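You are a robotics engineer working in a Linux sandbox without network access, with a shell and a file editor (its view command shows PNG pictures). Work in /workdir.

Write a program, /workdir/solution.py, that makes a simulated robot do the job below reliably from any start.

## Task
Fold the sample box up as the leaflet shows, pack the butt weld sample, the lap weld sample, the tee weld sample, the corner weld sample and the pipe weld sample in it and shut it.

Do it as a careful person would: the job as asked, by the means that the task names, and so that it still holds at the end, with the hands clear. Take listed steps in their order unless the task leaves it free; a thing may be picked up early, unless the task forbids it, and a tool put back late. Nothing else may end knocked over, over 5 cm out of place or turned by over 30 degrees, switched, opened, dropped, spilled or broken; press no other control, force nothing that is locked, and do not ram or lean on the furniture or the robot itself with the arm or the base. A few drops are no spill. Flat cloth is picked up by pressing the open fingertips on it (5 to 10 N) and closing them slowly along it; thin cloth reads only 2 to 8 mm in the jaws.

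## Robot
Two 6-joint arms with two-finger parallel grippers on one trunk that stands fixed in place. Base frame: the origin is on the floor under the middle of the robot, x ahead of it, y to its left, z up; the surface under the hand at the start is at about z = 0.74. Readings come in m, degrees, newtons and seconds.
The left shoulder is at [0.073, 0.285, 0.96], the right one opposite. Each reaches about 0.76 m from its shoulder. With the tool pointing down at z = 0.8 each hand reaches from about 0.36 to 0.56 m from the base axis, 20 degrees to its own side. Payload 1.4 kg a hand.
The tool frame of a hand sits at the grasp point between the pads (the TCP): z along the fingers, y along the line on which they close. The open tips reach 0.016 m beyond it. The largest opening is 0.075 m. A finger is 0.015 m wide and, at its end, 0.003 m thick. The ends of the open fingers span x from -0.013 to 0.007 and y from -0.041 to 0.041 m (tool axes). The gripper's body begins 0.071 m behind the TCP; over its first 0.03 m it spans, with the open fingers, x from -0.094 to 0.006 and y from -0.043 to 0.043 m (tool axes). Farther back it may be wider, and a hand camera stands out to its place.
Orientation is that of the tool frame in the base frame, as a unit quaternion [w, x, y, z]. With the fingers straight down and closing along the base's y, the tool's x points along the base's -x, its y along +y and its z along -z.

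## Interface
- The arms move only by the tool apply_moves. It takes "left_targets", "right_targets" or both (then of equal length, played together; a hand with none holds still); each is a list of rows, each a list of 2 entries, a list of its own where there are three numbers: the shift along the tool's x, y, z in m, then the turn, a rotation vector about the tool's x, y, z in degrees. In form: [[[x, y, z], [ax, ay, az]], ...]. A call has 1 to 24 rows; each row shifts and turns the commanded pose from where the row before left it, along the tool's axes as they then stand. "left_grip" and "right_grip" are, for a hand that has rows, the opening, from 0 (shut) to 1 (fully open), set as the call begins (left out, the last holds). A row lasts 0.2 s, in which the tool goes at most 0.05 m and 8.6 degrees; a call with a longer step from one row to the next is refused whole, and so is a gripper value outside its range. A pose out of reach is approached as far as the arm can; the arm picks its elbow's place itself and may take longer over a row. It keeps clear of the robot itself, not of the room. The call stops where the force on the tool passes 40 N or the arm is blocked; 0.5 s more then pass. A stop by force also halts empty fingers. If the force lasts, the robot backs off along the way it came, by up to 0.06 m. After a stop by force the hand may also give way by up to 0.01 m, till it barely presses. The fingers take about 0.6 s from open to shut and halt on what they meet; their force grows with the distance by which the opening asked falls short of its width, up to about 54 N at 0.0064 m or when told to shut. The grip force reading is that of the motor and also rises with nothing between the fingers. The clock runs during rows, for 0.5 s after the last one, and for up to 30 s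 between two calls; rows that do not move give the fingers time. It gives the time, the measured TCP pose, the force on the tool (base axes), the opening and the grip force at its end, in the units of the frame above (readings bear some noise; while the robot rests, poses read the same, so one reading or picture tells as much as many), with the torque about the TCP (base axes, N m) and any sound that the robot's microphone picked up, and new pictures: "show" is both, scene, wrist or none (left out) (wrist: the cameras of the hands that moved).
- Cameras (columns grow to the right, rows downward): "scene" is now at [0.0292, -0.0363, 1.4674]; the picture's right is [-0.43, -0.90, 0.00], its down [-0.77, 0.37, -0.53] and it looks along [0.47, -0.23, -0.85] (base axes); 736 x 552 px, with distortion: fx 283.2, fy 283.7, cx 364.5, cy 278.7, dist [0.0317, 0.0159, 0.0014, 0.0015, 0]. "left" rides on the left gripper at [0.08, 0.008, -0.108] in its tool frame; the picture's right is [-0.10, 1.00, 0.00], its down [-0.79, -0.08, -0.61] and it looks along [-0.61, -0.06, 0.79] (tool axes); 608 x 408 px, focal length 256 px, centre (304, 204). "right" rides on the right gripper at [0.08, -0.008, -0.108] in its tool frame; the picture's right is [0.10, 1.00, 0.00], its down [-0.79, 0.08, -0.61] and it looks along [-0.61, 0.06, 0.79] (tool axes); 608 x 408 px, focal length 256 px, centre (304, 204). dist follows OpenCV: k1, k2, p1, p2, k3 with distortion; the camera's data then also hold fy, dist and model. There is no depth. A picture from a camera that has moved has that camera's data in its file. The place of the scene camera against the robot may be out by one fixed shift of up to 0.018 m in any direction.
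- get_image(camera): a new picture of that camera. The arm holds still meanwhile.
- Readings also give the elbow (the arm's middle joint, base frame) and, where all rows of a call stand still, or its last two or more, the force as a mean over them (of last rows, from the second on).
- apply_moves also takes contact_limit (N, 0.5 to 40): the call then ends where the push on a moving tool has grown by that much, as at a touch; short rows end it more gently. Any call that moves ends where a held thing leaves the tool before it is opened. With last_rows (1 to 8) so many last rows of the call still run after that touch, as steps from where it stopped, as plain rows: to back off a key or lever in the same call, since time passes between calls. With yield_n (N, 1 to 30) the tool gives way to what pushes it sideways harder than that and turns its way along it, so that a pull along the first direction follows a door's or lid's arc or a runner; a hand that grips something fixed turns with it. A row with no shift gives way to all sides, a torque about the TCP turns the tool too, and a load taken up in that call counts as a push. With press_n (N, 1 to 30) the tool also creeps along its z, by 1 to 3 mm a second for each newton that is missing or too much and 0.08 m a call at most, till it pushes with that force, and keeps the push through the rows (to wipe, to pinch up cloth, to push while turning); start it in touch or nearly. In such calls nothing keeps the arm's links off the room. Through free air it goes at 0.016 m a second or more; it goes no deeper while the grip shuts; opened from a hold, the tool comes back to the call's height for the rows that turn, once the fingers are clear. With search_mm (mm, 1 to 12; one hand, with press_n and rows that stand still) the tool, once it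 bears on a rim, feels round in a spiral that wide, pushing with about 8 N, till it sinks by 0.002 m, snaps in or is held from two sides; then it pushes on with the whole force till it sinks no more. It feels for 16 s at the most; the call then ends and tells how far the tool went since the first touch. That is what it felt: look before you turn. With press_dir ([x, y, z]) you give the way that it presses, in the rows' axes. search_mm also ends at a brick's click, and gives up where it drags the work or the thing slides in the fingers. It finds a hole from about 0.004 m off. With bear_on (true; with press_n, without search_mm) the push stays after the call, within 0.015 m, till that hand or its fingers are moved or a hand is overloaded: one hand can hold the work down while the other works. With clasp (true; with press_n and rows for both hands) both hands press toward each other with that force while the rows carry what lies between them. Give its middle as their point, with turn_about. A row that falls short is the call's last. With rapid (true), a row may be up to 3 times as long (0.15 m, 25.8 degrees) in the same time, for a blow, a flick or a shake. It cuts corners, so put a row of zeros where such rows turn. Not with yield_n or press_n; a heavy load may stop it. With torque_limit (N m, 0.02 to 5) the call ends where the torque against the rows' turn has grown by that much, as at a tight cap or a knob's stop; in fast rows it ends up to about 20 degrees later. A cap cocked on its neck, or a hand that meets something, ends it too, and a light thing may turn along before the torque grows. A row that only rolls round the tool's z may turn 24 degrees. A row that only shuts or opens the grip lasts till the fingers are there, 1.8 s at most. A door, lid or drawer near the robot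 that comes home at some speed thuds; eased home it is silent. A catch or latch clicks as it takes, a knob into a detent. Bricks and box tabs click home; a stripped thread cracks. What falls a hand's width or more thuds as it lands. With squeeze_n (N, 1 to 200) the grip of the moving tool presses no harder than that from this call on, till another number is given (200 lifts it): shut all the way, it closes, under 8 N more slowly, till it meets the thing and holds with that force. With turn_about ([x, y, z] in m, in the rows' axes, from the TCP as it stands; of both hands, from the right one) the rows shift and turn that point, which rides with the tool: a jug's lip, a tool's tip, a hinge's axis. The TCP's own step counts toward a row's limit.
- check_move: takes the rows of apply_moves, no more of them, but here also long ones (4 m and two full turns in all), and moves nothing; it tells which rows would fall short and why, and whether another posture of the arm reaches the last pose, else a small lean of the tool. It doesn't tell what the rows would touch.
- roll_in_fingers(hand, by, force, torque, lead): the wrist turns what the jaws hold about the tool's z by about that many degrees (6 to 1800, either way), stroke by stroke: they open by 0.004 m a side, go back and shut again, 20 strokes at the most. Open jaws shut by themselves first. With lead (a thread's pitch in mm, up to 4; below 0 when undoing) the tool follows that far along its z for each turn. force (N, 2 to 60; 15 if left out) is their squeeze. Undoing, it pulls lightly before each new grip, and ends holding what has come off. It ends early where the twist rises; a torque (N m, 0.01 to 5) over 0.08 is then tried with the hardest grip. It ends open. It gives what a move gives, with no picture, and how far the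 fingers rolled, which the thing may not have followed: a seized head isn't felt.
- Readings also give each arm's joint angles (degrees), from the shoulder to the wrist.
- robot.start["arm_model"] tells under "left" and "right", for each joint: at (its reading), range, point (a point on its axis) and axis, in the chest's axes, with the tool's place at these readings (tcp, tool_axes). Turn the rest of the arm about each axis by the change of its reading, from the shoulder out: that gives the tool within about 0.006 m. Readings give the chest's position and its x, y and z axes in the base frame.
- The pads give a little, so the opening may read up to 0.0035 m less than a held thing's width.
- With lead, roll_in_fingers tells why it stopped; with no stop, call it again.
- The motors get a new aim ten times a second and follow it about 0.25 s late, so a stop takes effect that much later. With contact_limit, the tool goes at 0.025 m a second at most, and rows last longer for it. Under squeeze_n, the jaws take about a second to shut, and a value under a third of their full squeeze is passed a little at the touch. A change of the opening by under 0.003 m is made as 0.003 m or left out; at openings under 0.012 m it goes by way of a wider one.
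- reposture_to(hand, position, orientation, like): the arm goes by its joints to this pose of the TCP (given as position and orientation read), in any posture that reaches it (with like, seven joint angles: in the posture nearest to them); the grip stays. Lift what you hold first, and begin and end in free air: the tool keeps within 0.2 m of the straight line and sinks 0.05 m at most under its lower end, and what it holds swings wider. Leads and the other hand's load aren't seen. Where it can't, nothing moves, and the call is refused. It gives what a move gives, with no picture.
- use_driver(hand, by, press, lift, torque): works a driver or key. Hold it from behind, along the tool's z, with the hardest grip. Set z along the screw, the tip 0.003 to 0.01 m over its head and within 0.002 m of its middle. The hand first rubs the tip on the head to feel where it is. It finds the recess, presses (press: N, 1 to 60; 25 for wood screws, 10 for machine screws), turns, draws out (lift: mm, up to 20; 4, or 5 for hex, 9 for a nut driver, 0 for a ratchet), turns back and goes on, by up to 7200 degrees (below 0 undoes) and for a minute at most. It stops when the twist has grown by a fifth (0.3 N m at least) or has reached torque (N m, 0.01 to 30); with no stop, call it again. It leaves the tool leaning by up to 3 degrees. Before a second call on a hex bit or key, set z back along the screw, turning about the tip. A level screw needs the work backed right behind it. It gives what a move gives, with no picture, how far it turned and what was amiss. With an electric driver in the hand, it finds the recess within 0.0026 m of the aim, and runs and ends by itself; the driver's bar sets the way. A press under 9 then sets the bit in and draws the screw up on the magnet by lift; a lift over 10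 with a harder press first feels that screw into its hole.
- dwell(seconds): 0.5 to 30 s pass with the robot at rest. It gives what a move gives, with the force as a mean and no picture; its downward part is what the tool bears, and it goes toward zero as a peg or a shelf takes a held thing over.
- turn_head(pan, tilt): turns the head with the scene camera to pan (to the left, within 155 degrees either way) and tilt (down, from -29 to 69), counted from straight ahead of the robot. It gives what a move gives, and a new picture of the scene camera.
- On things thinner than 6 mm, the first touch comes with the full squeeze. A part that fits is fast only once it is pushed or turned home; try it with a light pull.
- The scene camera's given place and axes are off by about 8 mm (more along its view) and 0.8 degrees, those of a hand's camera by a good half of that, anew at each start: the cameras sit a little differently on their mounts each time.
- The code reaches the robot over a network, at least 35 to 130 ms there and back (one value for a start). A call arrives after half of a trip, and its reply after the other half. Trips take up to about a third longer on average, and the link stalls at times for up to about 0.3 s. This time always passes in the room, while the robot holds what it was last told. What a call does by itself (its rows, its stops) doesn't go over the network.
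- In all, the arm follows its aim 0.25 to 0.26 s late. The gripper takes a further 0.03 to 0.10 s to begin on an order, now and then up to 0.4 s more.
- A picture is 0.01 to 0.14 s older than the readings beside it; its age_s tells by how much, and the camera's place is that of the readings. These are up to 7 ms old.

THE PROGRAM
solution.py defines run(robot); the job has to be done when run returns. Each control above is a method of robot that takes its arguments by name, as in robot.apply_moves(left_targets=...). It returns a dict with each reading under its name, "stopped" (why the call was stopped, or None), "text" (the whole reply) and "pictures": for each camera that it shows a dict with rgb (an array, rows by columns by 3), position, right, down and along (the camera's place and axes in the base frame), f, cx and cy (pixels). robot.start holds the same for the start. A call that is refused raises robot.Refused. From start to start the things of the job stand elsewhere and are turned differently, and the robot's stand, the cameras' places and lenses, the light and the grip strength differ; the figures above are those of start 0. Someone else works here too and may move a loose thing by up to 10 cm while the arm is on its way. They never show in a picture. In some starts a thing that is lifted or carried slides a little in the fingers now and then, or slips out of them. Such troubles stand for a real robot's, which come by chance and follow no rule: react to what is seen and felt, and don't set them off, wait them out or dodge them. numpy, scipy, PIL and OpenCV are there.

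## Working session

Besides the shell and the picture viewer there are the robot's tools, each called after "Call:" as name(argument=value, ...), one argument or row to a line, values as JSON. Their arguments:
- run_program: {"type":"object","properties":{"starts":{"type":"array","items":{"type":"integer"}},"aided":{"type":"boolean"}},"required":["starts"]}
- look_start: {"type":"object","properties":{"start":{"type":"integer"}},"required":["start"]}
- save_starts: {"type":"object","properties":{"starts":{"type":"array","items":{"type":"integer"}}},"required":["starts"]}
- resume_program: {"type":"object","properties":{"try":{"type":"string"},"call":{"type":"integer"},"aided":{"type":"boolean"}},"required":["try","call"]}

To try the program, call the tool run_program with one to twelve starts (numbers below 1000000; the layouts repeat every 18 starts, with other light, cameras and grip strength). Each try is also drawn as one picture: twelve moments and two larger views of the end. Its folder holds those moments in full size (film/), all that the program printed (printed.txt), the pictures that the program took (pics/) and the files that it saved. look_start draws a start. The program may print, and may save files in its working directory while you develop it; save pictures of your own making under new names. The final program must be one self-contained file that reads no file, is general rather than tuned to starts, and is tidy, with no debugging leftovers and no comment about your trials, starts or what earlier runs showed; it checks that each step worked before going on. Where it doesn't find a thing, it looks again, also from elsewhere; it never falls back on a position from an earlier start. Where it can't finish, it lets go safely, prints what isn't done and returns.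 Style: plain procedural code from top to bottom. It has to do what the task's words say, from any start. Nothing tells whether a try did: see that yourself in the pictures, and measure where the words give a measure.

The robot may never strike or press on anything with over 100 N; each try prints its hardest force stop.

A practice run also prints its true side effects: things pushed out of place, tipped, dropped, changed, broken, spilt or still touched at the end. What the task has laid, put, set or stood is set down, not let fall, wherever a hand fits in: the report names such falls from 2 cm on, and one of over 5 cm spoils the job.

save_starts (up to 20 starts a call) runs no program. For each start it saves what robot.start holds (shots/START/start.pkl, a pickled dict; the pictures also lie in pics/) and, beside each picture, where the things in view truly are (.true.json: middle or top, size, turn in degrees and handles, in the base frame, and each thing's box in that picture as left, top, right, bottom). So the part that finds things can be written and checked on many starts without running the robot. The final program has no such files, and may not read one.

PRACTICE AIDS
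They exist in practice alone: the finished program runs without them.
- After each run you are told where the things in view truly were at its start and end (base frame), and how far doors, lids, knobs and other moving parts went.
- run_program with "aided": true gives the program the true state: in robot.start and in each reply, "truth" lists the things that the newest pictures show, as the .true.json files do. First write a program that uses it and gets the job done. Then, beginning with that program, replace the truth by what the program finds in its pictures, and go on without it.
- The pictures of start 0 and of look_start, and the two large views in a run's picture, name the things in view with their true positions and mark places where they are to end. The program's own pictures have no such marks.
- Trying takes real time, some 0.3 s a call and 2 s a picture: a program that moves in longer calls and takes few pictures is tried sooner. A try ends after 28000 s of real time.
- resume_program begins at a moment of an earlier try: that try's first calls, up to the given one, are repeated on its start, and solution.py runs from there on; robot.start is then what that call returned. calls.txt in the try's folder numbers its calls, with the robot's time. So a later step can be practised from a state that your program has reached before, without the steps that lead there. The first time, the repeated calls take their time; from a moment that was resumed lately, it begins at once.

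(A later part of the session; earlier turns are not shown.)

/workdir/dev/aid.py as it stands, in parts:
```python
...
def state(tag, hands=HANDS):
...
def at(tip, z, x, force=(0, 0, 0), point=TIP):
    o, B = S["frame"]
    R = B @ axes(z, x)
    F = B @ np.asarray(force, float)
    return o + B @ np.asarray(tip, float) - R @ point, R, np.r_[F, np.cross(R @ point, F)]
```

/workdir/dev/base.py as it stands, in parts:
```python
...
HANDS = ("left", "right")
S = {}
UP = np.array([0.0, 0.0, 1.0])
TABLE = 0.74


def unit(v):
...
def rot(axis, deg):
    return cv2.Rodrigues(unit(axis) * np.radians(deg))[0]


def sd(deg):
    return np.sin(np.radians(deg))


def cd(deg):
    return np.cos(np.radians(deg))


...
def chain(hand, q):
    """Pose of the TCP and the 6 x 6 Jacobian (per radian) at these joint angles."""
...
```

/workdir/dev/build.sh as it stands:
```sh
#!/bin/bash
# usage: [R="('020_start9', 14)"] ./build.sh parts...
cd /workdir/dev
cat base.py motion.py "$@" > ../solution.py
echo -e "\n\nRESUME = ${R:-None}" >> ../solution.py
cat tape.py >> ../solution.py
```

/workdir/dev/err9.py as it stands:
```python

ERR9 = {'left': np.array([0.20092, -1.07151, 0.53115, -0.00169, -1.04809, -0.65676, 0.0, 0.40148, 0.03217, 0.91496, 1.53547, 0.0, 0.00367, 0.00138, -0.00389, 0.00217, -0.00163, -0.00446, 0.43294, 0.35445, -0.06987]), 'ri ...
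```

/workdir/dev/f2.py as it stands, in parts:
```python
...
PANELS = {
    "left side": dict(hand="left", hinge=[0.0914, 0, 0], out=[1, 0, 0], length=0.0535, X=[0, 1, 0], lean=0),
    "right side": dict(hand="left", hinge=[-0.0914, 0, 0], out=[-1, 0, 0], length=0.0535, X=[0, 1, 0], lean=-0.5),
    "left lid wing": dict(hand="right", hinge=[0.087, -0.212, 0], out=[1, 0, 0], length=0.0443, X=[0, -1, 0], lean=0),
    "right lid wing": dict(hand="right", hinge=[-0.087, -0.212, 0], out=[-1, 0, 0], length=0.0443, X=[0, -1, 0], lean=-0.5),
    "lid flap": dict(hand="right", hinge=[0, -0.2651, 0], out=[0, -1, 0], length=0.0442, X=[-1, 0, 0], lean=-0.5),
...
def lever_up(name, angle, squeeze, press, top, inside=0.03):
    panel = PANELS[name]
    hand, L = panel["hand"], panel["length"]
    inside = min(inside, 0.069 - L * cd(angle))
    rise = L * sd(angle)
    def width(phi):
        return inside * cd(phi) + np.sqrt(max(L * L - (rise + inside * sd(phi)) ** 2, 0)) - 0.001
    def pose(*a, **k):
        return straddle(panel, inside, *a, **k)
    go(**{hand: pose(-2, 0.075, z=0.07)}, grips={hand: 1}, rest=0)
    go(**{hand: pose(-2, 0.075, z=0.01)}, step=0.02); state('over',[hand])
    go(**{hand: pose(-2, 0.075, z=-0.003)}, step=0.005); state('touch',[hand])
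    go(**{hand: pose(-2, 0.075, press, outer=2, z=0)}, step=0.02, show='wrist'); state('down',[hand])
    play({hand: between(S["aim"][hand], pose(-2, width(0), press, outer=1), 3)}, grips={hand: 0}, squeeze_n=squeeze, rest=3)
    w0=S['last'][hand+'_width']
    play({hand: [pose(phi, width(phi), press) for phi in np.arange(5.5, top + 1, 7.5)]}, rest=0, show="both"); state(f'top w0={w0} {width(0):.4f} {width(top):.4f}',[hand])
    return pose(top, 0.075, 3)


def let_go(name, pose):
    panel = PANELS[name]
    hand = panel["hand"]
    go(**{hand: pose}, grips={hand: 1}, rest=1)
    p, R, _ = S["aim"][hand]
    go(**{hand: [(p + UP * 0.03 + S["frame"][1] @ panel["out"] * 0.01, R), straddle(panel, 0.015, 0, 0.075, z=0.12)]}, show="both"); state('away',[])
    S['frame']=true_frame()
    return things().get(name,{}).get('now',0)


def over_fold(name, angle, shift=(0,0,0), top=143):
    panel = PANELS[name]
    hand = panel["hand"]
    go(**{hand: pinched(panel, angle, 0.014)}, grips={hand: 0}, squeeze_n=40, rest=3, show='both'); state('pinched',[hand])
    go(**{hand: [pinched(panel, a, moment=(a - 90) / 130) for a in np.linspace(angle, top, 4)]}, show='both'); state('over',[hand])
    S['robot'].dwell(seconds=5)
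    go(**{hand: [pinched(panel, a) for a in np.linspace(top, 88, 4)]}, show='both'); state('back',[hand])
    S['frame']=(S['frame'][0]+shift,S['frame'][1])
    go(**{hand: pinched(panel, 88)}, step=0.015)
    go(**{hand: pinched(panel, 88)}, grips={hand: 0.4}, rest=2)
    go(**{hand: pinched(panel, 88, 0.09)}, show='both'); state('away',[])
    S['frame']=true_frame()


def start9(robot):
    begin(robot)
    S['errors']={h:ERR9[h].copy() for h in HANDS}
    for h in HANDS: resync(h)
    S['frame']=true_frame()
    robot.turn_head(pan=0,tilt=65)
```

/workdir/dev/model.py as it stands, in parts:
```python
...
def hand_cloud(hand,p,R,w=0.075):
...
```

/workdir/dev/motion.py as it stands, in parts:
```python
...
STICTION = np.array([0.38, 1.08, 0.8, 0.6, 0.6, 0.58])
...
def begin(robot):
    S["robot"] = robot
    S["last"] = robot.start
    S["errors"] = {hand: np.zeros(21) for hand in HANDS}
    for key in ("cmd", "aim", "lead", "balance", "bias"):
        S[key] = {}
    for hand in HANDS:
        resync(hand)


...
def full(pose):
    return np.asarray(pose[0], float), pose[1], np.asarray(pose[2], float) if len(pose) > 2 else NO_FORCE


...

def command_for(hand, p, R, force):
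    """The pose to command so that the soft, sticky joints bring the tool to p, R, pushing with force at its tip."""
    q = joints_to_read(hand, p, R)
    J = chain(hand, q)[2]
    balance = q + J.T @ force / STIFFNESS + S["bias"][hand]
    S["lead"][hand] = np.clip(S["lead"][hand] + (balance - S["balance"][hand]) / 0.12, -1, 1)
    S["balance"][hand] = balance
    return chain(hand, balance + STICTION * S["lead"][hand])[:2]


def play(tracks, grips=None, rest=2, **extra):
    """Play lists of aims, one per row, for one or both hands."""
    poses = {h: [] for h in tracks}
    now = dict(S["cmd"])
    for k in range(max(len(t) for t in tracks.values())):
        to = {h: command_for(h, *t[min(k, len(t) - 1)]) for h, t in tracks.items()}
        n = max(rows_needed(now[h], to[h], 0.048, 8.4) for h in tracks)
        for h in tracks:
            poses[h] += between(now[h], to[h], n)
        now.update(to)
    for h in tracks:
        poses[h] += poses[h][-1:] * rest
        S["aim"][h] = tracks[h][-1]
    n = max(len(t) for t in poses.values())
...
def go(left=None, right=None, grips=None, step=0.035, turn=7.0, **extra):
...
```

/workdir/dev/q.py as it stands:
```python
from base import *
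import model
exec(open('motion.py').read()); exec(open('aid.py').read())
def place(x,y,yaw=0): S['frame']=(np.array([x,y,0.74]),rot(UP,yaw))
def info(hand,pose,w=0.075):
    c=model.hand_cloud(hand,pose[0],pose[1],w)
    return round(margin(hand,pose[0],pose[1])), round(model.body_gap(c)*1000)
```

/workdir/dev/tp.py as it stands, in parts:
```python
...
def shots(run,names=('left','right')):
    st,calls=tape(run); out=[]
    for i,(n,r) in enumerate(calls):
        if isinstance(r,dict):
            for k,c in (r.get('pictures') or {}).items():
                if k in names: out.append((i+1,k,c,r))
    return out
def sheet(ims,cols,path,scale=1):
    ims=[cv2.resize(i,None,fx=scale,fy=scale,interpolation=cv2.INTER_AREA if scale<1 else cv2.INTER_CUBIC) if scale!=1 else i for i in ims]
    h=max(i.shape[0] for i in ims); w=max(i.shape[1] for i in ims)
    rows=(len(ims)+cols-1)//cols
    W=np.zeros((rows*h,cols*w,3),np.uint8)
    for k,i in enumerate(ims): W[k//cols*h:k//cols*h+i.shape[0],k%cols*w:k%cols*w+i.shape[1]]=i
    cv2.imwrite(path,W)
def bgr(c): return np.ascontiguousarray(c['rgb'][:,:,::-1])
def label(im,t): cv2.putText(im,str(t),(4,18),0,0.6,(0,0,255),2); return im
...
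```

Call:
run_program(
  starts=[9],
  aided=true,
)

```text
start 9: the program ran to its end; ended at 89 s after 47 calls; force stops 0; side effects: none; picture: runs/026_start9/film.png
truly, at the start (base frame, m): sample box middle [0.332, 0.153, 0.741], turned 178.0 degrees; butt weld sample middle [0.486, -0.196, 0.754], turned 4.0 degrees; sample box inside top [0.331, 0.151, 0.743], turned 178.0 degrees; lap weld sample middle [0.457, -0.309, 0.758], turned 74.0 degrees; tee weld sample middle [0.312, -0.214, 0.752], turned -38.0 degrees; corner weld sample middle [0.583, -0.265, 0.762], turned -3.0 degrees; pipe weld sample middle [0.293, -0.288, 0.752], turned 67.0 degrees; sample box lid flap middle [0.319, -0.134, 0.741], turned to 0.0 degrees (shut 90.0, open 0.0); sample box right back ear middle [0.209, 0.058, 0.741], turned to 0.0 degrees (shut 90.0, open 0.0); sample box back wall middle [0.327, 0.052, 0.741], turned to -0.0 degrees (shut 90.0, open 0.0); sample box right lid wing middle [0.216, -0.042, 0.741], turned to 0.0 degrees (shut 90.0, open 0.0); sample box right side middle [0.214, 0.158, 0.741], turned to -0.0 degrees (shut 90.0, open 0.0); sample box lid middle [0.323, -0.043, 0.741], turned to 0.0 degrees (shut 90.0, open 0.0); sample box left back ear middle [0.445, 0.048, 0.741], turned to 0.0 degrees (shut 90.0, open 0.0); sample box left lid wing middle [0.43, -0.051, 0.741], turned to 0.0 degrees (shut 90.0, open 0.0); sample box right front ear middle [0.218, 0.258, 0.741], turned to -0.0 degrees (shut 90.0, open 0.0)
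truly, at the end (base frame, m): sample box middle [0.336, 0.148, 0.741], turned 178.0 degrees; butt weld sample middle [0.486, -0.196, 0.754], turned 4.0 degrees; sample box inside top [0.336, 0.147, 0.743], turned 178.0 degrees; lap weld sample middle [0.457, -0.309, 0.758], turned 74.0 degrees; tee weld sample middle [0.312, -0.214, 0.752], turned -38.0 degrees; corner weld sample middle [0.583, -0.265, 0.762], turned -3.0 degrees; pipe weld sample middle [0.293, -0.288, 0.752], turned 67.0 degrees; sample box right side middle [0.219, 0.153, 0.747], turned to 11.9 degrees (shut 90.0, open 0.0); sample box right front ear middle [0.223, 0.253, 0.747], turned to 0.9 degrees (shut 90.0, open 0.0); sample box right back ear middle [0.215, 0.053, 0.747], turned to 0.2 degrees (shut 90.0, open 0.0); sample box front wall middle [0.341, 0.249, 0.742], turned to 0.0 degrees (shut 90.0, open 0.0); sample box back wall middle [0.332, 0.048, 0.742], turned to 0.0 degrees (shut 90.0, open 0.0); sample box wall top middle [0.342, 0.279, 0.742], turned to 0.0 degrees (shut 90.0, open 0.0); sample box left side middle [0.43, 0.144, 0.768], turned to 83.9 degrees (shut 90.0, open 0.0); sample box inner wall middle [0.343, 0.308, 0.742], turned to 0.0 degrees (shut 90.0, open 0.0); sample box right lid wing middle [0.221, -0.046, 0.742], turned to 0.5 degrees (shut 90.0, open 0.0)
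truly, parts that move: sample box lid flap turns from 90 (shut) to 0 (open) degrees: 0 at the start, 0 to 0 on the way, 0 at the end; sample box right back ear turns from 90 (shut) to 0 (open) degrees: 0 at the start, 0 to 0.2 on the way, 0.2 at the end; sample box back wall turns from 90 (shut) to 0 (open) degrees: -0 at the start, -0.3 to 0.2 on the way, 0 at the end; sample box right lid wing turns from 90 (shut) to 0 (open) degrees: 0 at the start, 0 to 0.5 on the way, 0.5 at the end; sample box right side turns from 90 (shut) to 0 (open) degrees: -0 at the start, -0 to 11.9 on the way, 11.9 at the end; sample box lid turns from 90 (shut) to 0 (open) degrees: 0 at the start, 0 to 0 on the way, 0 at the end; sample box left back ear turns from 90 (shut) to 0 (open) degrees: 0 at the start, -14.4 to 0.1 on the way, -0.9 at the end; sample box left lid wing turns from 90 (shut) to 0 (open) degrees: 0 at the start, 0 to 0 on the way, 0 at the end
s=12
      l tip=[-99.9   2.6  20.7] aim=[-100.    2.   24.] rot=[1.4 0.8 2.1] F=[ 3.4 -0.2 20.9] w=0.0442 m=20
[away] #39 t=77.7 box=[-18.  -2.   2.] yaw=177 tilt=0 | ls=84  rfe=1  rs=12
!! None ["left hand out of reach, approached as far as the arm can: row 2 (row 2: the arm would meet the robot's body; short by 0.017 m and 1.0 degrees)"]
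!! None ["left hand out of reach, approached as far as the arm can: row 1 (row 1: the arm would meet the robot's body; short by 0.021 m and 1.0 degrees)"]
[over] #41 t=79.6 box=[0. 0. 2.] yaw=177 tilt=0 | ls=84  rfe=1  rs=12 || left hand out of reach, approached as far as the arm can: row 1 (row 1: the arm would meet the robot's body; short by 0.021 m and 1.0 degrees)
      l tip=[-116.2    6.9   69.6] aim=[-116.    7.   70.] rot=[0. 0. 0.] F=[ 0.5 -0.2  0.6] w=0.0751 m=40
!! None ["left hand out of reach, approached as far as the arm can: row 1 (row 1: the arm would meet the robot's body; short by 0.012 m and 1.0 degrees)"]
[touch] #42 t=80.3 box=[0. 0. 2.] yaw=177 tilt=0 | ls=84  rfe=1  rs=12 || left hand out of reach, approached as far as the arm can: row 1 (row 1: the arm would meet the robot's body; short by 0.012 m and 1.0 degrees)
      l tip=[-116.2    6.9   69.7] aim=[-116.    7.   70.] rot=[0. 0. 0.] F=[0.8 0.7 0.1] w=0.0751 m=40
!! None ["left hand out of reach, approached as far as the arm can: row 1 (row 1: the arm would meet the robot's body; short by 0.026 m and 2.0 degrees)"]
[down] #43 t=81.1 box=[0. 0. 2.] yaw=177 tilt=0 | ls=84  rfe=1  rs=12 || left hand out of reach, approached as far as the arm can: row 1 (row 1: the arm would meet the robot's body; short by 0.026 m and 2.0 degrees)
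      l tip=[-116.3    7.    69.6] aim=[-116.    7.   70.] rot=[0. 0. 0.] F=[1.2 0.5 0.4] w=0.0751 m=40
!! None ["left hand out of reach, approached as far as the arm can: row 1 (row 1: the arm would meet the robot's body; short by 0.036 m and 2.0 degrees)"]
!! None ["left hand out of reach, approached as far as the arm can: row 1 (row 1: the arm would meet the robot's body; short by 0.022 m and 3.0 degrees)"]
[top w0=0.0571 0.0680 0.0598] #45 t=84.1 box=[0. 0. 2.] yaw=177 tilt=0 | ls=84  rfe=1  rs=12 || left hand out of reach, approached as far as the arm can: row 1 (row 1: the arm would meet the robot's body; short by 0.022 m and 3.0 degrees)
      l tip=[-118.7    7.5   50.3] aim=[-119.    7.   50.] rot=[0. 0. 0.] F=[-0.9  0.2  0.6] w=0.033 m=38
[away] #47 t=89.2 box=[-4. -0.  1.] yaw=178 tilt=0 | ls=84  rfe=1  rs=12
```

```bash
cd /workdir/dev; cat p.sh; cut -c1-150 ../runs/026_start9/printed.txt | head -42
```

```text
#!/bin/bash
d=$(ls -d /workdir/runs/* | tail -1); head -${1:-200} $d/printed.txt  | cut -c1-260
[over] #4 t=8.2 box=[0. 0. 1.] yaw=178 tilt=0 |
      l tip=[113.    3.9   7.9] aim=[114.   2.   9.] rot=[ 0.2  0.2 -0. ] F=[0.2 1.  0.3] w=0.0751 m=40
[touch] #5 t=9.8 box=[0. 0. 1.] yaw=178 tilt=0 |
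      l tip=[113.9   3.8   2.2] aim=[114.   2.  -4.] rot=[ 0.2  0.  -0.1] F=[ 0.3 -0.5  5.3] w=0.0751 m=42
[down] #6 t=12.0 box=[0. 0. 1.] yaw=178 tilt=0 |
      l tip=[112.5   2.8  -0.3] aim=[114.   2.  -1.] rot=[-0.1  0.4 -0. ] F=[-0.1  0.1 24.3] w=0.0751 m=42
[top w0=0.0697 0.0680 0.0628] #8 t=15.9 box=[ 0. -1.  1.] yaw=177 tilt=0 | ls=8
      l tip=[89.7  4.4 16.4] aim=[100.   2.  25.] rot=[ 0.9  1.9 -0.5] F=[-2.5  0.4 20.8] w=0.0483 m=38
[away] #10 t=20.3 box=[ 1. -1.  1.] yaw=177 tilt=0 | ls=8
[over] #12 t=23.2 box=[0. 0. 1.] yaw=177 tilt=0 | ls=8
      l tip=[111.9   2.6   8.5] aim=[114.   2.   9.] rot=[0.2 0.2 0.1] F=[-0.1 -0.6  0.1] w=0.0751 m=40
[touch] #13 t=24.8 box=[0. 0. 1.] yaw=177 tilt=0 | ls=8
      l tip=[112.7   2.2   2. ] aim=[114.   2.  -4.] rot=[0.1 0.1 0.1] F=[-0.3 -0.8  4.9] w=0.0751 m=42
[down] #14 t=27.0 box=[0. 0. 1.] yaw=177 tilt=0 | ls=8
      l tip=[111.6   1.9  -0.2] aim=[114.   2.  -1.] rot=[ 0.   0.4 -0. ] F=[-0.2 -1.1 22.8] w=0.0751 m=41
[top w0=0.0704 0.0680 0.0611] #16 t=30.9 box=[-6. -1.  1.] yaw=178 tilt=0 | ls=60
      l tip=[93.4  2.6 18. ] aim=[98.  2. 24.] rot=[ 0.1  0.8 -0.4] F=[ 1.6 -0.1 17.1] w=0.0537 m=38
[away] #18 t=35.2 box=[-10.  -2.   1.] yaw=178 tilt=0 | ls=29
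[over] #20 t=38.0 box=[-1. -0.  1.] yaw=178 tilt=0 | ls=27
      l tip=[105.6   1.9   7.6] aim=[108.   2.   9.] rot=[0.1 0.4 0.1] F=[0.9 0.6 0.6] w=0.0748 m=42
[touch] #21 t=39.6 box=[-1. -0.  1.] yaw=178 tilt=0 | ls=27
      l tip=[105.7   1.7   1.8] aim=[108.   2.  -4.] rot=[0.1 0.4 0.1] F=[0.4 0.2 5.3] w=0.0748 m=45
[down] #22 t=41.8 box=[-1. -0.  1.] yaw=178 tilt=0 | ls=27
      l tip=[104.8   1.4  -0.1] aim=[108.   2.  -1.] rot=[0.  0.5 0. ] F=[-0.1  0.8 23.7] w=0.0748 m=44
[top w0=0.0575 0.0680 0.0492] #24 t=46.9 box=[0. 0. 1.] yaw=178 tilt=0 | lbe=-1  lfe=-1  ls=135
      l tip=[77.7  4.   7.1] aim=[88.  2. 20.] rot=[ 0.   1.7 -0. ] F=[ 3.4 -0.6 11.4] w=0.0065 m=34
[pinched] #25 t=49.3 box=[ 1. -4.  3.] yaw=178 tilt=1 | lbe=-1  lfe=-1  ls=131
      l tip=[84.6 -0.7 14.9] aim=[82. -0. 12.] rot=[ 0.2 -1.   0.1] F=[ 0.2  0.  -1.5] w=0.002 m=36
[over] #26 t=51.1 box=[ 1. -4.  3.] yaw=178 tilt=1 | lbe=-8  lfe=-8  ls=142
      l tip=[83.  -1.3 13.4] aim=[82.  0.  9.] rot=[-0.3 -1.   0.2] F=[-0.7  0.4  4.7] w=0.0024 m=29
[back] #28 t=59.7 box=[ 5. -3.  2.] yaw=178 tilt=0 | fw=1  lbe=-1  lfe=-1  ls=90
      l tip=[98.   0.6 17.2] aim=[92. -0. 13.] rot=[ 0.3 -1.6 -0.1] F=[-1.3  0.8  2.6] w=0.002 m=44
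[away] #31 t=64.3 box=[-5. -2.  1.] yaw=178 tilt=0 | fw=1  lbe=-1  lfe=-1  ls=84
[over] #33 t=68.1 box=[0. 0. 1.] yaw=178 tilt=0 | fw=1  ls=84  rfe=1  rs=1
      l tip=[-119.     4.     7.6] aim=[-114.    2.    9.] rot=[ 0.5  0.6 -0.1] F=[-0.4  0.4  0.8] w=0.0748 m=37
[touch] #34 t=69.7 box=[0. 0. 1.] yaw=178 tilt=0 | fw=1  ls=84  rfe=1  rs=1
      l tip=[-118.     4.4    1.8] aim=[-114.    2.   -4.] rot=[0.8 0.3 0.1] F=[-2.6 -1.3 12.1] w=0.0745 m=36
!! None ["left hand out of reach, approached as far as the arm can: row 1 (row 1: the arm would meet the robot's body; short by 0.004 m and 1.0 degree
[down] #35 t=70.4 box=[0. 0. 1.] yaw=178 tilt=0 | fw=1  ls=84  rfe=1  rs=1 || left hand out of reach, approached as far as the arm can: row 1 (row 1: 
      l tip=[-118.4    4.1    1.7] aim=[-118.    4.    2.] rot=[0. 0. 0.] F=[-1.3 -0.4 13.6] w=0.0745 m=36
!! None ["left hand out of reach, approached as far as the arm can: row 1 (row 1: the arm would meet the robot's body; short by 0.016 m and 3.0 degree
[top w0=0.0632 0.0680 0.0628] #37 t=73.8 box=[-5.  1.  1.] yaw=179 tilt=0 | lfe=-1  ls=84  rfe=1  rs=12
```

```bash
cd /workdir/dev; python3 - <<'E'
s=open('motion.py').read()
s=s.replace('''    return chain(hand, balance + STICTION * S["lead"][hand])[:2]
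''','''    p, R, _ = chain(hand, balance + STICTION * S["lead"][hand])
    return p + [body_overlap(p, R, S["opening"][hand]), 0, 0], R
''').replace('''def command_for(''','''def body_overlap(p, R, opening):
    """How far the hand has to move ahead to keep clear of the robot's own platform."""
    half = max(opening / 2 + 0.026, 0.047)
    corners = [[x, y * side, z] for side in (-1, 1) for x, y, z in (
        (0.006, opening / 2 + 0.026, -0.055), (-0.094, opening / 2 + 0.026, -0.055), (0.006, half, -0.075), (-0.094, half, -0.075),
        (0.006, 0.047, -0.095), (-0.094, 0.047, -0.095), (0.098, 0.024, -0.092), (0.006, opening / 2, 0.016))]
    x, _, z = (p + np.array(corners) @ R.T).T
    return max(0, np.where(z < 0.875, 0.15 + np.sqrt(np.maximum(0.015 ** 2 - np.maximum(z - 0.86, 0) ** 2, 0)) - x, 0).max())


def command_for(''').replace('''    for key in ("cmd", "aim", "lead", "balance", "bias"):
''','''    S["opening"] = {hand: 0.075 for hand in HANDS}
    for key in ("cmd", "aim", "lead", "balance", "bias"):
''').replace('''    poses = {h: [] for h in tracks}
''','''    poses = {h: [] for h in tracks}
    for h in tracks:
        S["opening"][h] = max(S["last"][h + "_width"], 0.075 * (grips or {}).get(h, 0))
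''')
open('motion.py','w').write(s)
s=open('f2.py').read()
s=s.replace("S['frame']=(S['frame'][0]+shift,S['frame'][1])","S['frame']=(np.array([shift[0],shift[1],0.74]),rot(UP,shift[2]))")
s=s.replace('''def let_go(name, pose):''','''def let_go(name, pose, drag=0):''').replace('''    go(**{hand: pose}, grips={hand: 1}, rest=1)''','''    go(**{hand: (pose[0]+[drag,0,0],)+pose[1:]}, grips={hand: 1}, rest=1)''')
s=s.replace("; state('over',[hand])\n    go(**{hand: pose(-2, 0.075, z=-0.003)}, step=0.005); state('touch',[hand])","\n    go(**{hand: pose(-2, 0.075, z=-0.003)}, step=0.005)")
s+='''

def full_fold(name, shift, squeeze=11, press=18, a=0):
    hand=PANELS[name]['hand']
    for k in range(6):
        pose=lever_up(name,a,squeeze,press,43)
        if a>15 and S['last'][hand+'_width']<0.015: break
        a=let_go(name,pose,np.clip(0.375-S['frame'][0][0],0,0.02) if 'right' in name else 0)
    over_fold(name,130,shift)
'''
open('f2.py','w').write(s)
E
cat > e8.py <<'E'
def run(robot):
    start9(robot)
    go(left=at([0.0,0.0,0.15],[0,0,-1],[-1,0,0]), right=at([0.0,-0.40,0.2],[0,0,-1],[-1,0,0]),grips={'left':1},show='scene')
    full_fold('left side',[0.372,0.14,0])
    full_fold('right side',[0.335,0.14,0],10,16)
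E
R="('026_start9',28)" ./build.sh aid.py err9.py f2.py e8.py
```

```text
(no output)
```

Call:
resume_program(
  try="026_start9",
  call=28,
  aided=true,
)

```text
start 9: the program ran to its end; ended at 170 s after 58 calls; force stops 1, the hardest at 40 N; side effects: none; picture: runs/027_start9/film.png
truly, at the start (base frame, m): sample box middle [0.332, 0.153, 0.741], turned 178.0 degrees; butt weld sample middle [0.486, -0.196, 0.754], turned 4.0 degrees; sample box inside top [0.331, 0.151, 0.743], turned 178.0 degrees; lap weld sample middle [0.457, -0.309, 0.758], turned 74.0 degrees; tee weld sample middle [0.312, -0.214, 0.752], turned -38.0 degrees; corner weld sample middle [0.583, -0.265, 0.762], turned -3.0 degrees; pipe weld sample middle [0.293, -0.288, 0.752], turned 67.0 degrees; sample box lid flap middle [0.319, -0.134, 0.741], turned to 0.0 degrees (shut 90.0, open 0.0); sample box right back ear middle [0.209, 0.058, 0.741], turned to 0.0 degrees (shut 90.0, open 0.0); sample box back wall middle [0.327, 0.052, 0.741], turned to -0.0 degrees (shut 90.0, open 0.0); sample box right lid wing middle [0.216, -0.042, 0.741], turned to 0.0 degrees (shut 90.0, open 0.0); sample box right side middle [0.214, 0.158, 0.741], turned to -0.0 degrees (shut 90.0, open 0.0); sample box lid middle [0.323, -0.043, 0.741], turned to 0.0 degrees (shut 90.0, open 0.0); sample box left back ear middle [0.445, 0.048, 0.741], turned to 0.0 degrees (shut 90.0, open 0.0); sample box left lid wing middle [0.43, -0.051, 0.741], turned to 0.0 degrees (shut 90.0, open 0.0); sample box right front ear middle [0.218, 0.258, 0.741], turned to -0.0 degrees (shut 90.0, open 0.0)
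truly, at the end (base frame, m): sample box middle [0.321, 0.131, 0.741], turned 177.0 degrees; butt weld sample middle [0.486, -0.196, 0.754], turned 4.0 degrees; sample box inside top [0.321, 0.129, 0.743], turned 177.0 degrees; lap weld sample middle [0.457, -0.309, 0.758], turned 74.0 degrees; tee weld sample middle [0.311, -0.214, 0.752], turned -37.0 degrees; corner weld sample middle [0.583, -0.265, 0.762], turned -3.0 degrees; pipe weld sample middle [0.293, -0.288, 0.752], turned 67.0 degrees; sample box right side middle [0.216, 0.135, 0.764], turned to 59.5 degrees (shut 90.0, open 0.0); sample box right front ear middle [0.22, 0.235, 0.764], turned to -1.2 degrees (shut 90.0, open 0.0); sample box right back ear middle [0.211, 0.035, 0.764], turned to -1.3 degrees (shut 90.0, open 0.0); sample box front wall middle [0.326, 0.231, 0.742], turned to 0.1 degrees (shut 90.0, open 0.0); sample box back wall middle [0.317, 0.03, 0.742], turned to 0.0 degrees (shut 90.0, open 0.0); sample box wall top middle [0.327, 0.261, 0.742], turned to -0.1 degrees (shut 90.0, open 0.0); sample box left side middle [0.416, 0.126, 0.768], turned to 83.8 degrees (shut 90.0, open 0.0); sample box inner wall middle [0.329, 0.29, 0.742], turned to -0.1 degrees (shut 90.0, open 0.0); sample box left front ear middle [0.42, 0.226, 0.768], turned to -0.4 degrees (shut 90.0, open 0.0)
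truly, parts that move: sample box lid flap turns from 90 (shut) to 0 (open) degrees: 0 at the start, 0 to 0.5 on the way, 0.5 at the end; sample box right back ear turns from 90 (shut) to 0 (open) degrees: 0 at the start, -1.3 to 0.4 on the way, -1.3 at the end; sample box back wall turns from 90 (shut) to 0 (open) degrees: -0 at the start, -0.3 to 0.3 on the way, 0 at the end; sample box right lid wing turns from 90 (shut) to 0 (open) degrees: 0 at the start, 0 to 1.3 on the way, 1.3 at the end; sample box right side turns from 90 (shut) to 0 (open) degrees: -0 at the start, -0 to 135.2 on the way, 59.5 at the end; sample box lid turns from 90 (shut) to 0 (open) degrees: 0 at the start, 0 to 0 on the way, 0 at the end; sample box left back ear turns from 90 (shut) to 0 (open) degrees: 0 at the start, -14.4 to 0.1 on the way, -0.8 at the end; sample box left lid wing turns from 90 (shut) to 0 (open) degrees: 0 at the start, 0 to 0 on the way, 0 at the end
its limit at 40 N (the readings are from after the stop); the commanded pose is now the measured one []
!! stopped in row 10 (left hand): the held thing left the tool; the commanded pose is now the measured one []
[away] #63 t=123.3 STOP=stopped in row 10 (left hand): the held thing left the tool; the commanded pose is now the measured one box=[-13.  -9.   2.] yaw=173 tilt=0 | ls=83  rlw=1  rs=65 || stopped in row 10 (left hand): the held thing left the tool; the commanded pose is now the measured one
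[down] #67 t=129.9 box=[0. 0. 1.] yaw=173 tilt=0 | ls=83  rlw=1  rs=65
      l tip=[-103.5    4.8    1.5] aim=[-100.    2.   -1.] rot=[ 1.2  1.4 -0.4] F=[-4.3 -1.8 25.7] w=0.0741 m=43
[top w0=0.0483 0.0513 0.0209] #69 t=133.4 box=[-1. -0.  1.] yaw=173 tilt=0 | lfe=-1  ls=83  rs=134
      l tip=[-67.6   3.2  11.2] aim=[-70.   2.  10.] rot=[ 1.8 -0.4  0.8] F=[ 0.  -0.9 18.1] w=0.017 m=12
[away] #71 t=137.7 box=[ 0. -1.  2.] yaw=173 tilt=0 | ls=83  rbe=-1  rfe=-1  rlw=1  rs=68
[down] #75 t=144.3 box=[0. 0. 1.] yaw=173 tilt=0 | ls=83  rbe=-1  rfe=-1  rlw=1  rs=68
      l tip=[-104.4    4.1    1.6] aim=[-100.    2.   -1.] rot=[ 0.7  1.7 -0.1] F=[-5.8 -3.4 26.4] w=0.0741 m=43
[top w0=0.0452 0.0493 0.0209] #77 t=148.0 box=[-1. -0.  1.] yaw=173 tilt=0 | lfe=-1  ls=83  rbe=-1  rfe=-1  rs=135
      l tip=[-68.6   2.2  10.6] aim=[-70.   2.  10.] rot=[ 1.5 -0.4  1. ] F=[-0.9 -0.8 16.9] w=0.015 m=12
[away] #79 t=152.2 box=[ 1. -2.  2.] yaw=172 tilt=0 | ls=83  rbe=-1  rfe=-1  rlw=1  rs=70
[pinched] #80 t=154.8 box=[0. 0. 1.] yaw=172 tilt=0 | ls=83  rbe=-1  rfe=-1  rs=70
      l tip=[-79.7   0.7  11.2] aim=[-82.  -0.  12.] rot=[ 0.  -0.7  0.2] F=[-1.3  0.7 -0.1] w=0.0 m=16
!! out of reach left [0.2847 0.1397 0.761 ] [-22.3189  67.9539  75.5467  88.7897 -36.0783  79.6536]
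!! out of reach left [0.2847 0.1397 0.761 ] [-22.3189  67.9539  75.5467  88.7897 -36.0783  79.6536]
!! out of reach left [0.2847 0.1397 0.761 ] [-22.3189  67.9539  75.5467  88.7897 -36.0783  79.6536]
[over] #81 t=156.6 box=[-4.  2.  1.] yaw=173 tilt=0 | ls=96  rbe=-1  rfe=-1  rs=68 || the left forearm leant on something, up to 6 N
      l tip=[-84.   -0.3  15.4] aim=[-82.  -0.   9.] rot=[0.8 0.4 0.9] F=[-1.3 -0.2  1.1] w=0.0 m=2
[back] #83 t=165.6 box=[-11.   0.   1.] yaw=174 tilt=0 | ls=84  rbe=-1  rfe=-1  rlw=1  rs=66
      l tip=[-94.6   0.   13.2] aim=[-92.   0.  13.] rot=[ 0.2  0.4 -0.1] F=[ 1.3 -1.1 -0.8] w=0.0 m=46
[away] #86 t=170.2 box=[-14.  -9.   1.] yaw=177 tilt=0 | ls=84  rbe=-1  rfe=-1  rs=60
```

```bash
cd /workdir/dev; ./p.sh 22 | cut -c1-200; python3 tp.py 027_start9
```

```text
=========== resumed at 28
[back] #28 t=59.7 box=[ 5. -3.  2.] yaw=178 tilt=0 | fw=1  lbe=-1  lfe=-1  ls=90
      l tip=[98.   0.6 17.2] aim=[92. -0. 13.] rot=[ 0.3 -1.6 -0.1] F=[-1.3  0.8  2.6] w=0.002 m=44
[away] #31 t=64.7 box=[-6. -1.  1.] yaw=180 tilt=0 | fw=1  lbe=-1  lfe=-1  ls=84
[down] #35 t=72.3 box=[0. 0. 1.] yaw=180 tilt=0 | fw=1  ls=84  rfe=1  rs=1
      l tip=[-119.4    4.1    1.6] aim=[-114.    2.   -1.] rot=[1.2 1.6 0.1] F=[-5.9 -2.3 26.5] w=0.0741 m=41
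[top w0=0.0598 0.0680 0.0628] #37 t=75.8 box=[-1.  0.  1.] yaw=180 tilt=0 | lfe=-1  ls=84  rfe=1  rs=8
      l tip=[-96.6   2.5  20.5] aim=[-100.    2.   24.] rot=[ 1.7 -1.   0.9] F=[ 0.4  0.1 16. ] w=0.0445 m=20
[away] #39 t=80.0 box=[ 5. -2.  1.] yaw=180 tilt=0 | ls=84  rfe=1  rs=8
[down] #43 t=86.6 box=[0. 0. 1.] yaw=179 tilt=0 | ls=84  rfe=1  rs=8
      l tip=[-118.4    4.6    1.5] aim=[-114.    2.   -1.] rot=[0.9 0.9 0.1] F=[-0.5 -0.9 27.2] w=0.0748 m=42
[top w0=0.0578 0.0680 0.0609] #45 t=90.4 box=[-1. -1.  1.] yaw=180 tilt=0 | ls=84  rfe=1  rs=60
      l tip=[-103.5    2.2   23.6] aim=[-99.   2.  24.] rot=[1.4 1.3 0.8] F=[-2.9  0.3 15.8] w=0.0476 m=19
[away] #47 t=94.6 box=[ 8. -4.  2.] yaw=179 tilt=0 | rfe=1  rs=26
[down] #51 t=101.2 box=[0. 0. 1.] yaw=179 tilt=0 | ls=84  rfe=1  rs=26
      l tip=[-114.7    4.7    1.3] aim=[-109.    2.   -1.] rot=[ 0.4  1.2 -0.1] F=[-1.7 -1.4 24.7] w=0.0745 m=44
[top w0=0.0517 0.0680 0.0525] #53 t=105.1 box=[ 0. -1.  1.] yaw=179 tilt=0 | lfe=-1  ls=84  rfe=1  rs=104
      l tip=[-92.5   1.6  14.8] aim=[-91.   2.  21.] rot=[ 0.7 -0.1  0.5] F=[-2.3  0.4 14.3] w=0.0262 m=15
[away] #55 t=109.3 box=[ 0. -1.  1.] yaw=179 tilt=0 | ls=84  rfe=1  rs=52
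[down] #59 t=115.9 box=[0. 0. 1.] yaw=179 tilt=0 | ls=84  rfe=1  rs=52
      l tip=[-105.4    5.2    1.1] aim=[-100.    2.   -1.] rot=[ 0.4  1.4 -0.2] F=[-1.1 -1.1 25.8] w=0.0748 m=46
[top w0=0.0503 0.0618 0.0209] #61 t=119.5 box=[-2. -0.  1.] yaw=179 tilt=0 | lfe=-1  ls=84  rs=131
1s 2s 6l 8s 8l 10s 10l 14l 16s 16l 18s 18l 22l 24s 24l 25s 25l 26s 26l 28s 28l 31s 31l 35l 37s 37l 39s 39l 43l 45s 45l 47s 47l 51l 53s 53l 55s 55l 59l 61s 61l 63s 63l 67l 69s 69l 71s 71l 75l 77s 77l 79s 79l 80s 80l 81s 81l 83s 83l 86s 86l
```

```bash
cd /workdir/dev; python3 - <<'E'
from tp import *
sh={f'{i}{k[0]}':c for i,k,c,r in shots('027_start9',('left','right','scene'))}
ims=[label(cv2.resize(bgr(sh[k])[130:370,130:450],None,fx=2,fy=2,interpolation=cv2.INTER_CUBIC),k) for k in ('77s','81s')]+[label(bgr(sh[k]),k) for k in ('77l','81l')]
sheet(ims,2,'/workdir/v/a.png')
E
```

```text
(no output)
```

View /workdir/v/a.png

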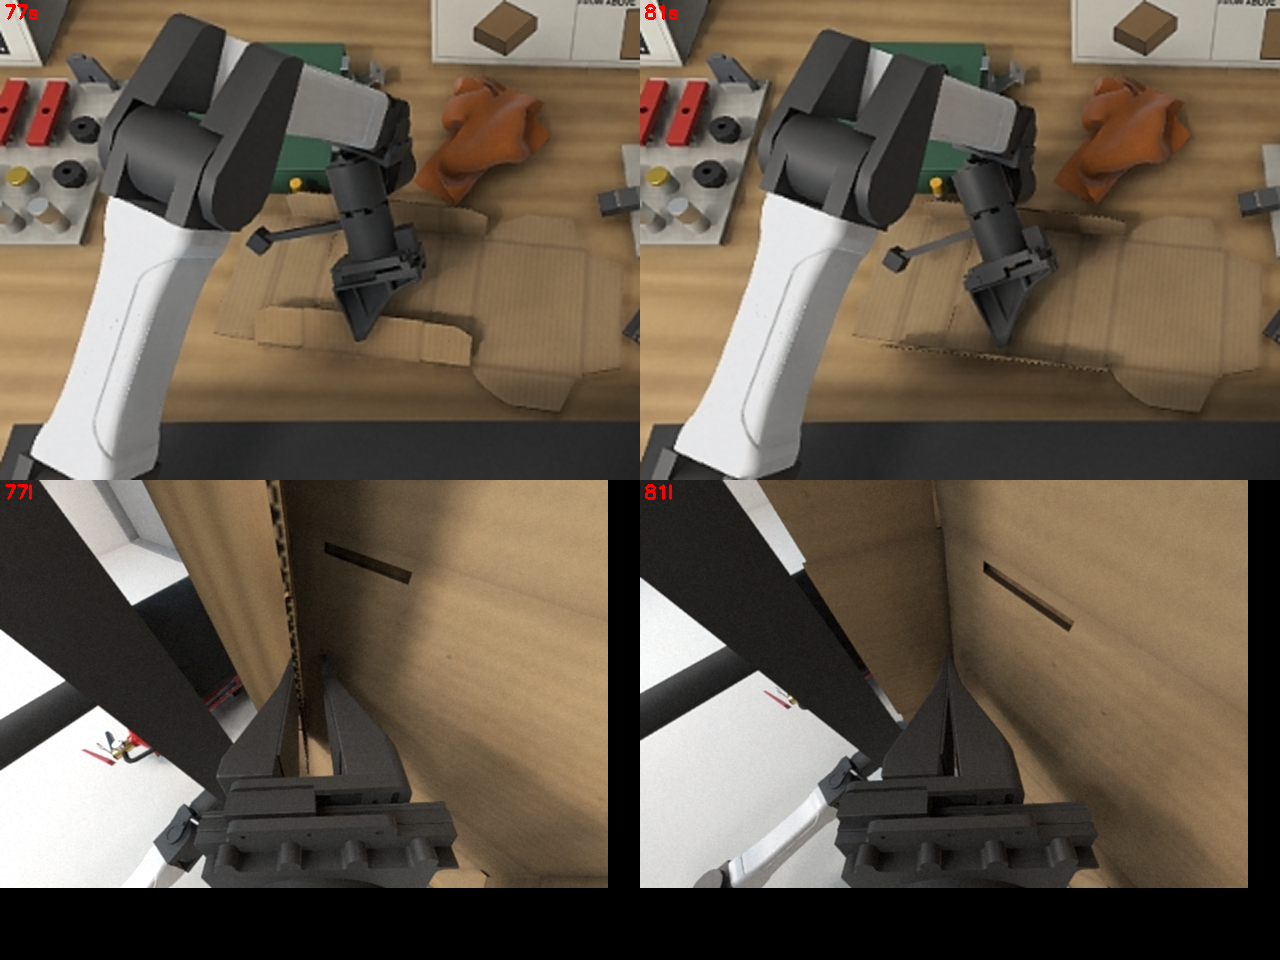

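```bash
cd /workdir/dev; cat > box.py <<'E'


# The blank's panels in mm: parent, a point on the crease, the way out from it, and the outline.
# u runs away from the robot, v from the lid to the front wall; the base's middle is the origin.
def oblong(u, v0, v1):
    return [(-u, v0), (u, v0), (u, v1), (-u, v1)]


PANELS = {
    "base": (None, (0, 0), (0, 1), oblong(91.4, -74, 74)),
    "front wall": ("base", (0, 74), (0, 1), oblong(92.2, 74, 127.1)),
    "wall top": ("front wall", (0, 127.1), (0, 1), oblong(88, 127.1, 134)),
    "inner wall": ("wall top", (0, 134), (0, 1), oblong(88, 134, 183)),
    "back wall": ("base", (0, -74), (0, -1), oblong(92.2, -127.1, -74)),
    "lid": ("back wall", (0, -127.1), (0, -1), oblong(87, -265.1, -127.1)),
    "flap": ("lid", (0, -265.1), (0, -1), [(-83, -265.1), (-70, -309.3), (70, -309.3), (83, -265.1)])}
for name, m in (("far", 1), ("near", -1)):
    PANELS[name + " side"] = ("base", (91.4 * m, 0), (m, 0), [(91.4 * m, -70.6), (144.8 * m, -70.6), (144.8 * m, 70.6), (91.4 * m, 70.6)])
    PANELS[name + " wing"] = ("lid", (87 * m, -212), (m, 0), [(u * m, v) for u, v in (
        (87, -134), (104, -142), (118, -158), (131.3, -184), (131.3, -243), (87, -260))])
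    for end, n in (("front", 1), ("back", -1)):
        PANELS[f"{name} {end} ear"] = (name + " side", (118 * m, 70.6 * n), (0, n), [(u * m, v * n) for u, v in (
            (94.6, 70.6), (142.8, 70.6), (142.8, 111), (132, 129.4), (94.6, 129.4))])


def crease(name):
    """A point on the panel's crease and the way out from it, on the flat blank."""
    return np.r_[np.array(PANELS[name][1]) / 1000, CARD / 2], np.r_[PANELS[name][2], 0.0]


def folded(name, angles):
    """Turn and shift that take points of the flat blank to where this panel stands at these crease angles."""
    if name == "base":
        return np.eye(3), np.zeros(3)
    R, t = folded(PANELS[name][0], angles)
    point, out = crease(name)
    turn = rot(np.cross(out, UP), angles.get(name, 0))
    return R @ turn, t + R @ (point - turn @ point)


def outline(name, angles):
    R, t = folded(name, angles)
    flat = np.array(PANELS[name][3]) / 1000
    return np.column_stack([flat, np.full(len(flat), CARD / 2)]) @ R.T + t
E
python3 - <<'E'
s=open('/workdir/dev/base.py').read()
s=s.replace("TABLE = 0.74\n","TABLE = 0.74\nCARD = 0.0026\n")
open('/workdir/dev/base.py','w').write(s)
E
cat >> q.py <<'E'
exec(open('box.py').read())
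def box_points(angles,skip=()):
    out={}
    for n in PANELS:
        if n in skip: continue
        P=outline(n,angles); c=P.mean(0); pts=[]
        for a,b in zip(P,np.roll(P,-1,0)):
            for s in np.linspace(0,1,int(np.linalg.norm(b-a)/0.006)+2):
                for f in (1,0.8,0.6,0.4,0.2): pts.append(c+(a+(b-a)*s-c)*f)
        out[n]=S['frame'][0]+np.array(pts)@S['frame'][1].T
    return out
def near(hand,pose,w,angles,skip=(),lim=0.02):
    c=model.hand_cloud(hand,pose[0],pose[1],w); res={}
    for n,P in box_points(angles,skip).items():
        D=model.cdist(c[:,:3],P)-c[:,3:]
        if D.min()<lim: res[n]=round(D.min()*1000)
    t=(c[:,2]-c[:,3]).min()-0.74
    return (*info(hand,pose,w),res)
E
cat > t1.py <<'E'
from q import *
def tool(out,X,phi,lam):
    out=np.array(out,float); X=np.array(X,float)
    Z=out*sd(phi)-UP*cd(phi)
    return Z*cd(lam)+X*sd(lam), X*cd(lam)-Z*sd(lam)
for bx,by in ((0.335,0.14),(0.37,0.14)):
  place(bx,by)
  for hand,X,v in [('left',[0,1,0],0),('right',[0,-1,0],0),('right',[0,-1,0],-0.03)]:
    for lam in (-15,-25,-35,-45):
        row=[]
        for phi in (0,43,56):
            Z,x=tool([-1,0,0],X,phi,lam)
            row.append(near(hand,at(np.array([-0.0914,v,0.0013])+0.012*np.array([sd(phi),0,cd(phi)]),Z,x),0.003,{'far side':84,'near side':90+phi},('near side','base')))
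        print(bx,hand,v,lam,row)
E
python3 t1.py
```

```text
0.335 left 0 -15 [(30, 47, {}), (24, 98, {}), (7, 100, {'far side': -22})]
0.335 left 0 -25 [(24, 47, {}), (28, 97, {'far side': 20}), (11, 99, {'far side': -24, 'far front ear': 8})]
0.335 left 0 -35 [(19, 47, {'near front ear': 6}), (33, 97, {'far side': 15, 'far front ear': 18, 'near front ear': 6}), (15, 99, {'front wall': 11, 'wall top': 9, 'inner wall': 9, 'far side': -31, 'far front ear': -25, 'near front ear': 6})]
0.335 left 0 -45 [(16, 47, {'near front ear': -5}), (36, 96, {'front wall': 9, 'wall top': 6, 'inner wall': 4, 'far side': 11, 'far front ear': 10, 'near front ear': -5}), (20, 98, {'front wall': 2, 'wall top': -2, 'inner wall': -4, 'far side': -19, 'far front ear': -31, 'near front ear': -5})]
0.335 right 0 -15 [(52, 47, {}), (-6, 86, {}), (-13, 79, {'far side': -9, 'far front ear': 9})]
0.335 right 0 -25 [(69, 47, {}), (23, 97, {}), (-6, 84, {'far side': -2})]
0.335 right 0 -35 [(69, 47, {'near back ear': 6}), (35, 97, {'near back ear': 6}), (25, 99, {'back wall': 11, 'lid': 10, 'far side': 5, 'near back ear': 6})]
0.335 right 0 -45 [(58, 47, {'near back ear': -5}), (32, 96, {'back wall': 9, 'lid': 4, 'near wing': 18, 'near back ear': -5}), (22, 98, {'back wall': 2, 'lid': -4, 'far side': 16, 'far back ear': 19, 'near wing': 18, 'near back ear': -5})]
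0.335 right -0.03 -15 [(56, 47, {}), (-6, 91, {}), (-15, 83, {'far side': -11})]
0.335 right -0.03 -25 [(73, 47, {'near back ear': 15}), (28, 97, {'near back ear': 15}), (-6, 90, {'back wall': 13, 'far side': -5, 'far back ear': 15, 'near back ear': 15})]
0.335 right -0.03 -35 [(61, 47, {'near back ear': 7}), (35, 97, {'near back ear': 7}), (26, 99, {'back wall': 8, 'lid': 9, 'far side': 1, 'far back ear': 4, 'near back ear': 7})]
0.335 right -0.03 -45 [(51, 47, {'near back ear': 2}), (31, 96, {'lid': 4, 'near wing': 18, 'near back ear': 2}), (22, 98, {'back wall': 4, 'lid': -4, 'far side': 14, 'far back ear': 12, 'near wing': 18, 'near back ear': 2})]
0.37 left 0 -15 [(37, 82, {}), (17, 133, {}), (-2, 135, {'far side': -23})]
0.37 left 0 -25 [(32, 82, {}), (21, 132, {'far side': 19}), (3, 134, {'far side': -25, 'far front ear': 6})]
0.37 left 0 -35 [(27, 82, {'near front ear': 6}), (26, 132, {'far side': 14, 'far front ear': 17, 'near front ear': 6}), (7, 134, {'front wall': 11, 'wall top': 9, 'inner wall': 9, 'far side': -32, 'far front ear': -26, 'near front ear': 6})]
0.37 left 0 -45 [(24, 82, {'near front ear': -5}), (29, 131, {'front wall': 9, 'wall top': 6, 'inner wall': 4, 'far side': 11, 'far front ear': 9, 'near front ear': -5}), (12, 133, {'front wall': 2, 'wall top': -2, 'inner wall': -4, 'far side': -18, 'far front ear': -31, 'near front ear': -5})]
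0.37 right 0 -15 [(48, 82, {}), (-6, 93, {}), (-16, 86, {'far side': -12, 'far front ear': 10})]
0.37 right 0 -25 [(66, 82, {}), (-6, 98, {}), (-7, 92, {'far side': -5})]
0.37 right 0 -35 [(71, 82, {'near back ear': 6}), (35, 132, {'near back ear': 6}), (-6, 96, {'back wall': 11, 'lid': 10, 'far side': 0, 'far back ear': 18, 'near back ear': 6})]
0.37 right 0 -45 [(63, 82, {'near back ear': -5}), (31, 131, {'back wall': 9, 'lid': 4, 'near wing': 18, 'near back ear': -5}), (22, 133, {'back wall': 2, 'lid': -4, 'far side': 10, 'far back ear': 13, 'near wing': 18, 'near back ear': -5})]
0.37 right -0.03 -15 [(53, 82, {}), (-7, 98, {}), (-18, 91, {'far side': -13})]
0.37 right -0.03 -25 [(69, 82, {'near back ear': 15}), (14, 132, {'near back ear': 15}), (-9, 98, {'back wall': 13, 'far side': -8, 'far back ear': 10, 'near back ear': 15})]
0.37 right -0.03 -35 [(66, 82, {'near back ear': 7}), (35, 132, {'near back ear': 7}), (15, 134, {'back wall': 8, 'lid': 9, 'far side': -4, 'far back ear': -1, 'near back ear': 7})]
0.37 right -0.03 -45 [(56, 82, {'near back ear': 2}), (30, 131, {'lid': 4, 'near wing': 18, 'near back ear': 2}), (21, 133, {'back wall': 4, 'lid': -4, 'far side': 9, 'far back ear': 6, 'near wing': 18, 'near back ear': 2})]
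```

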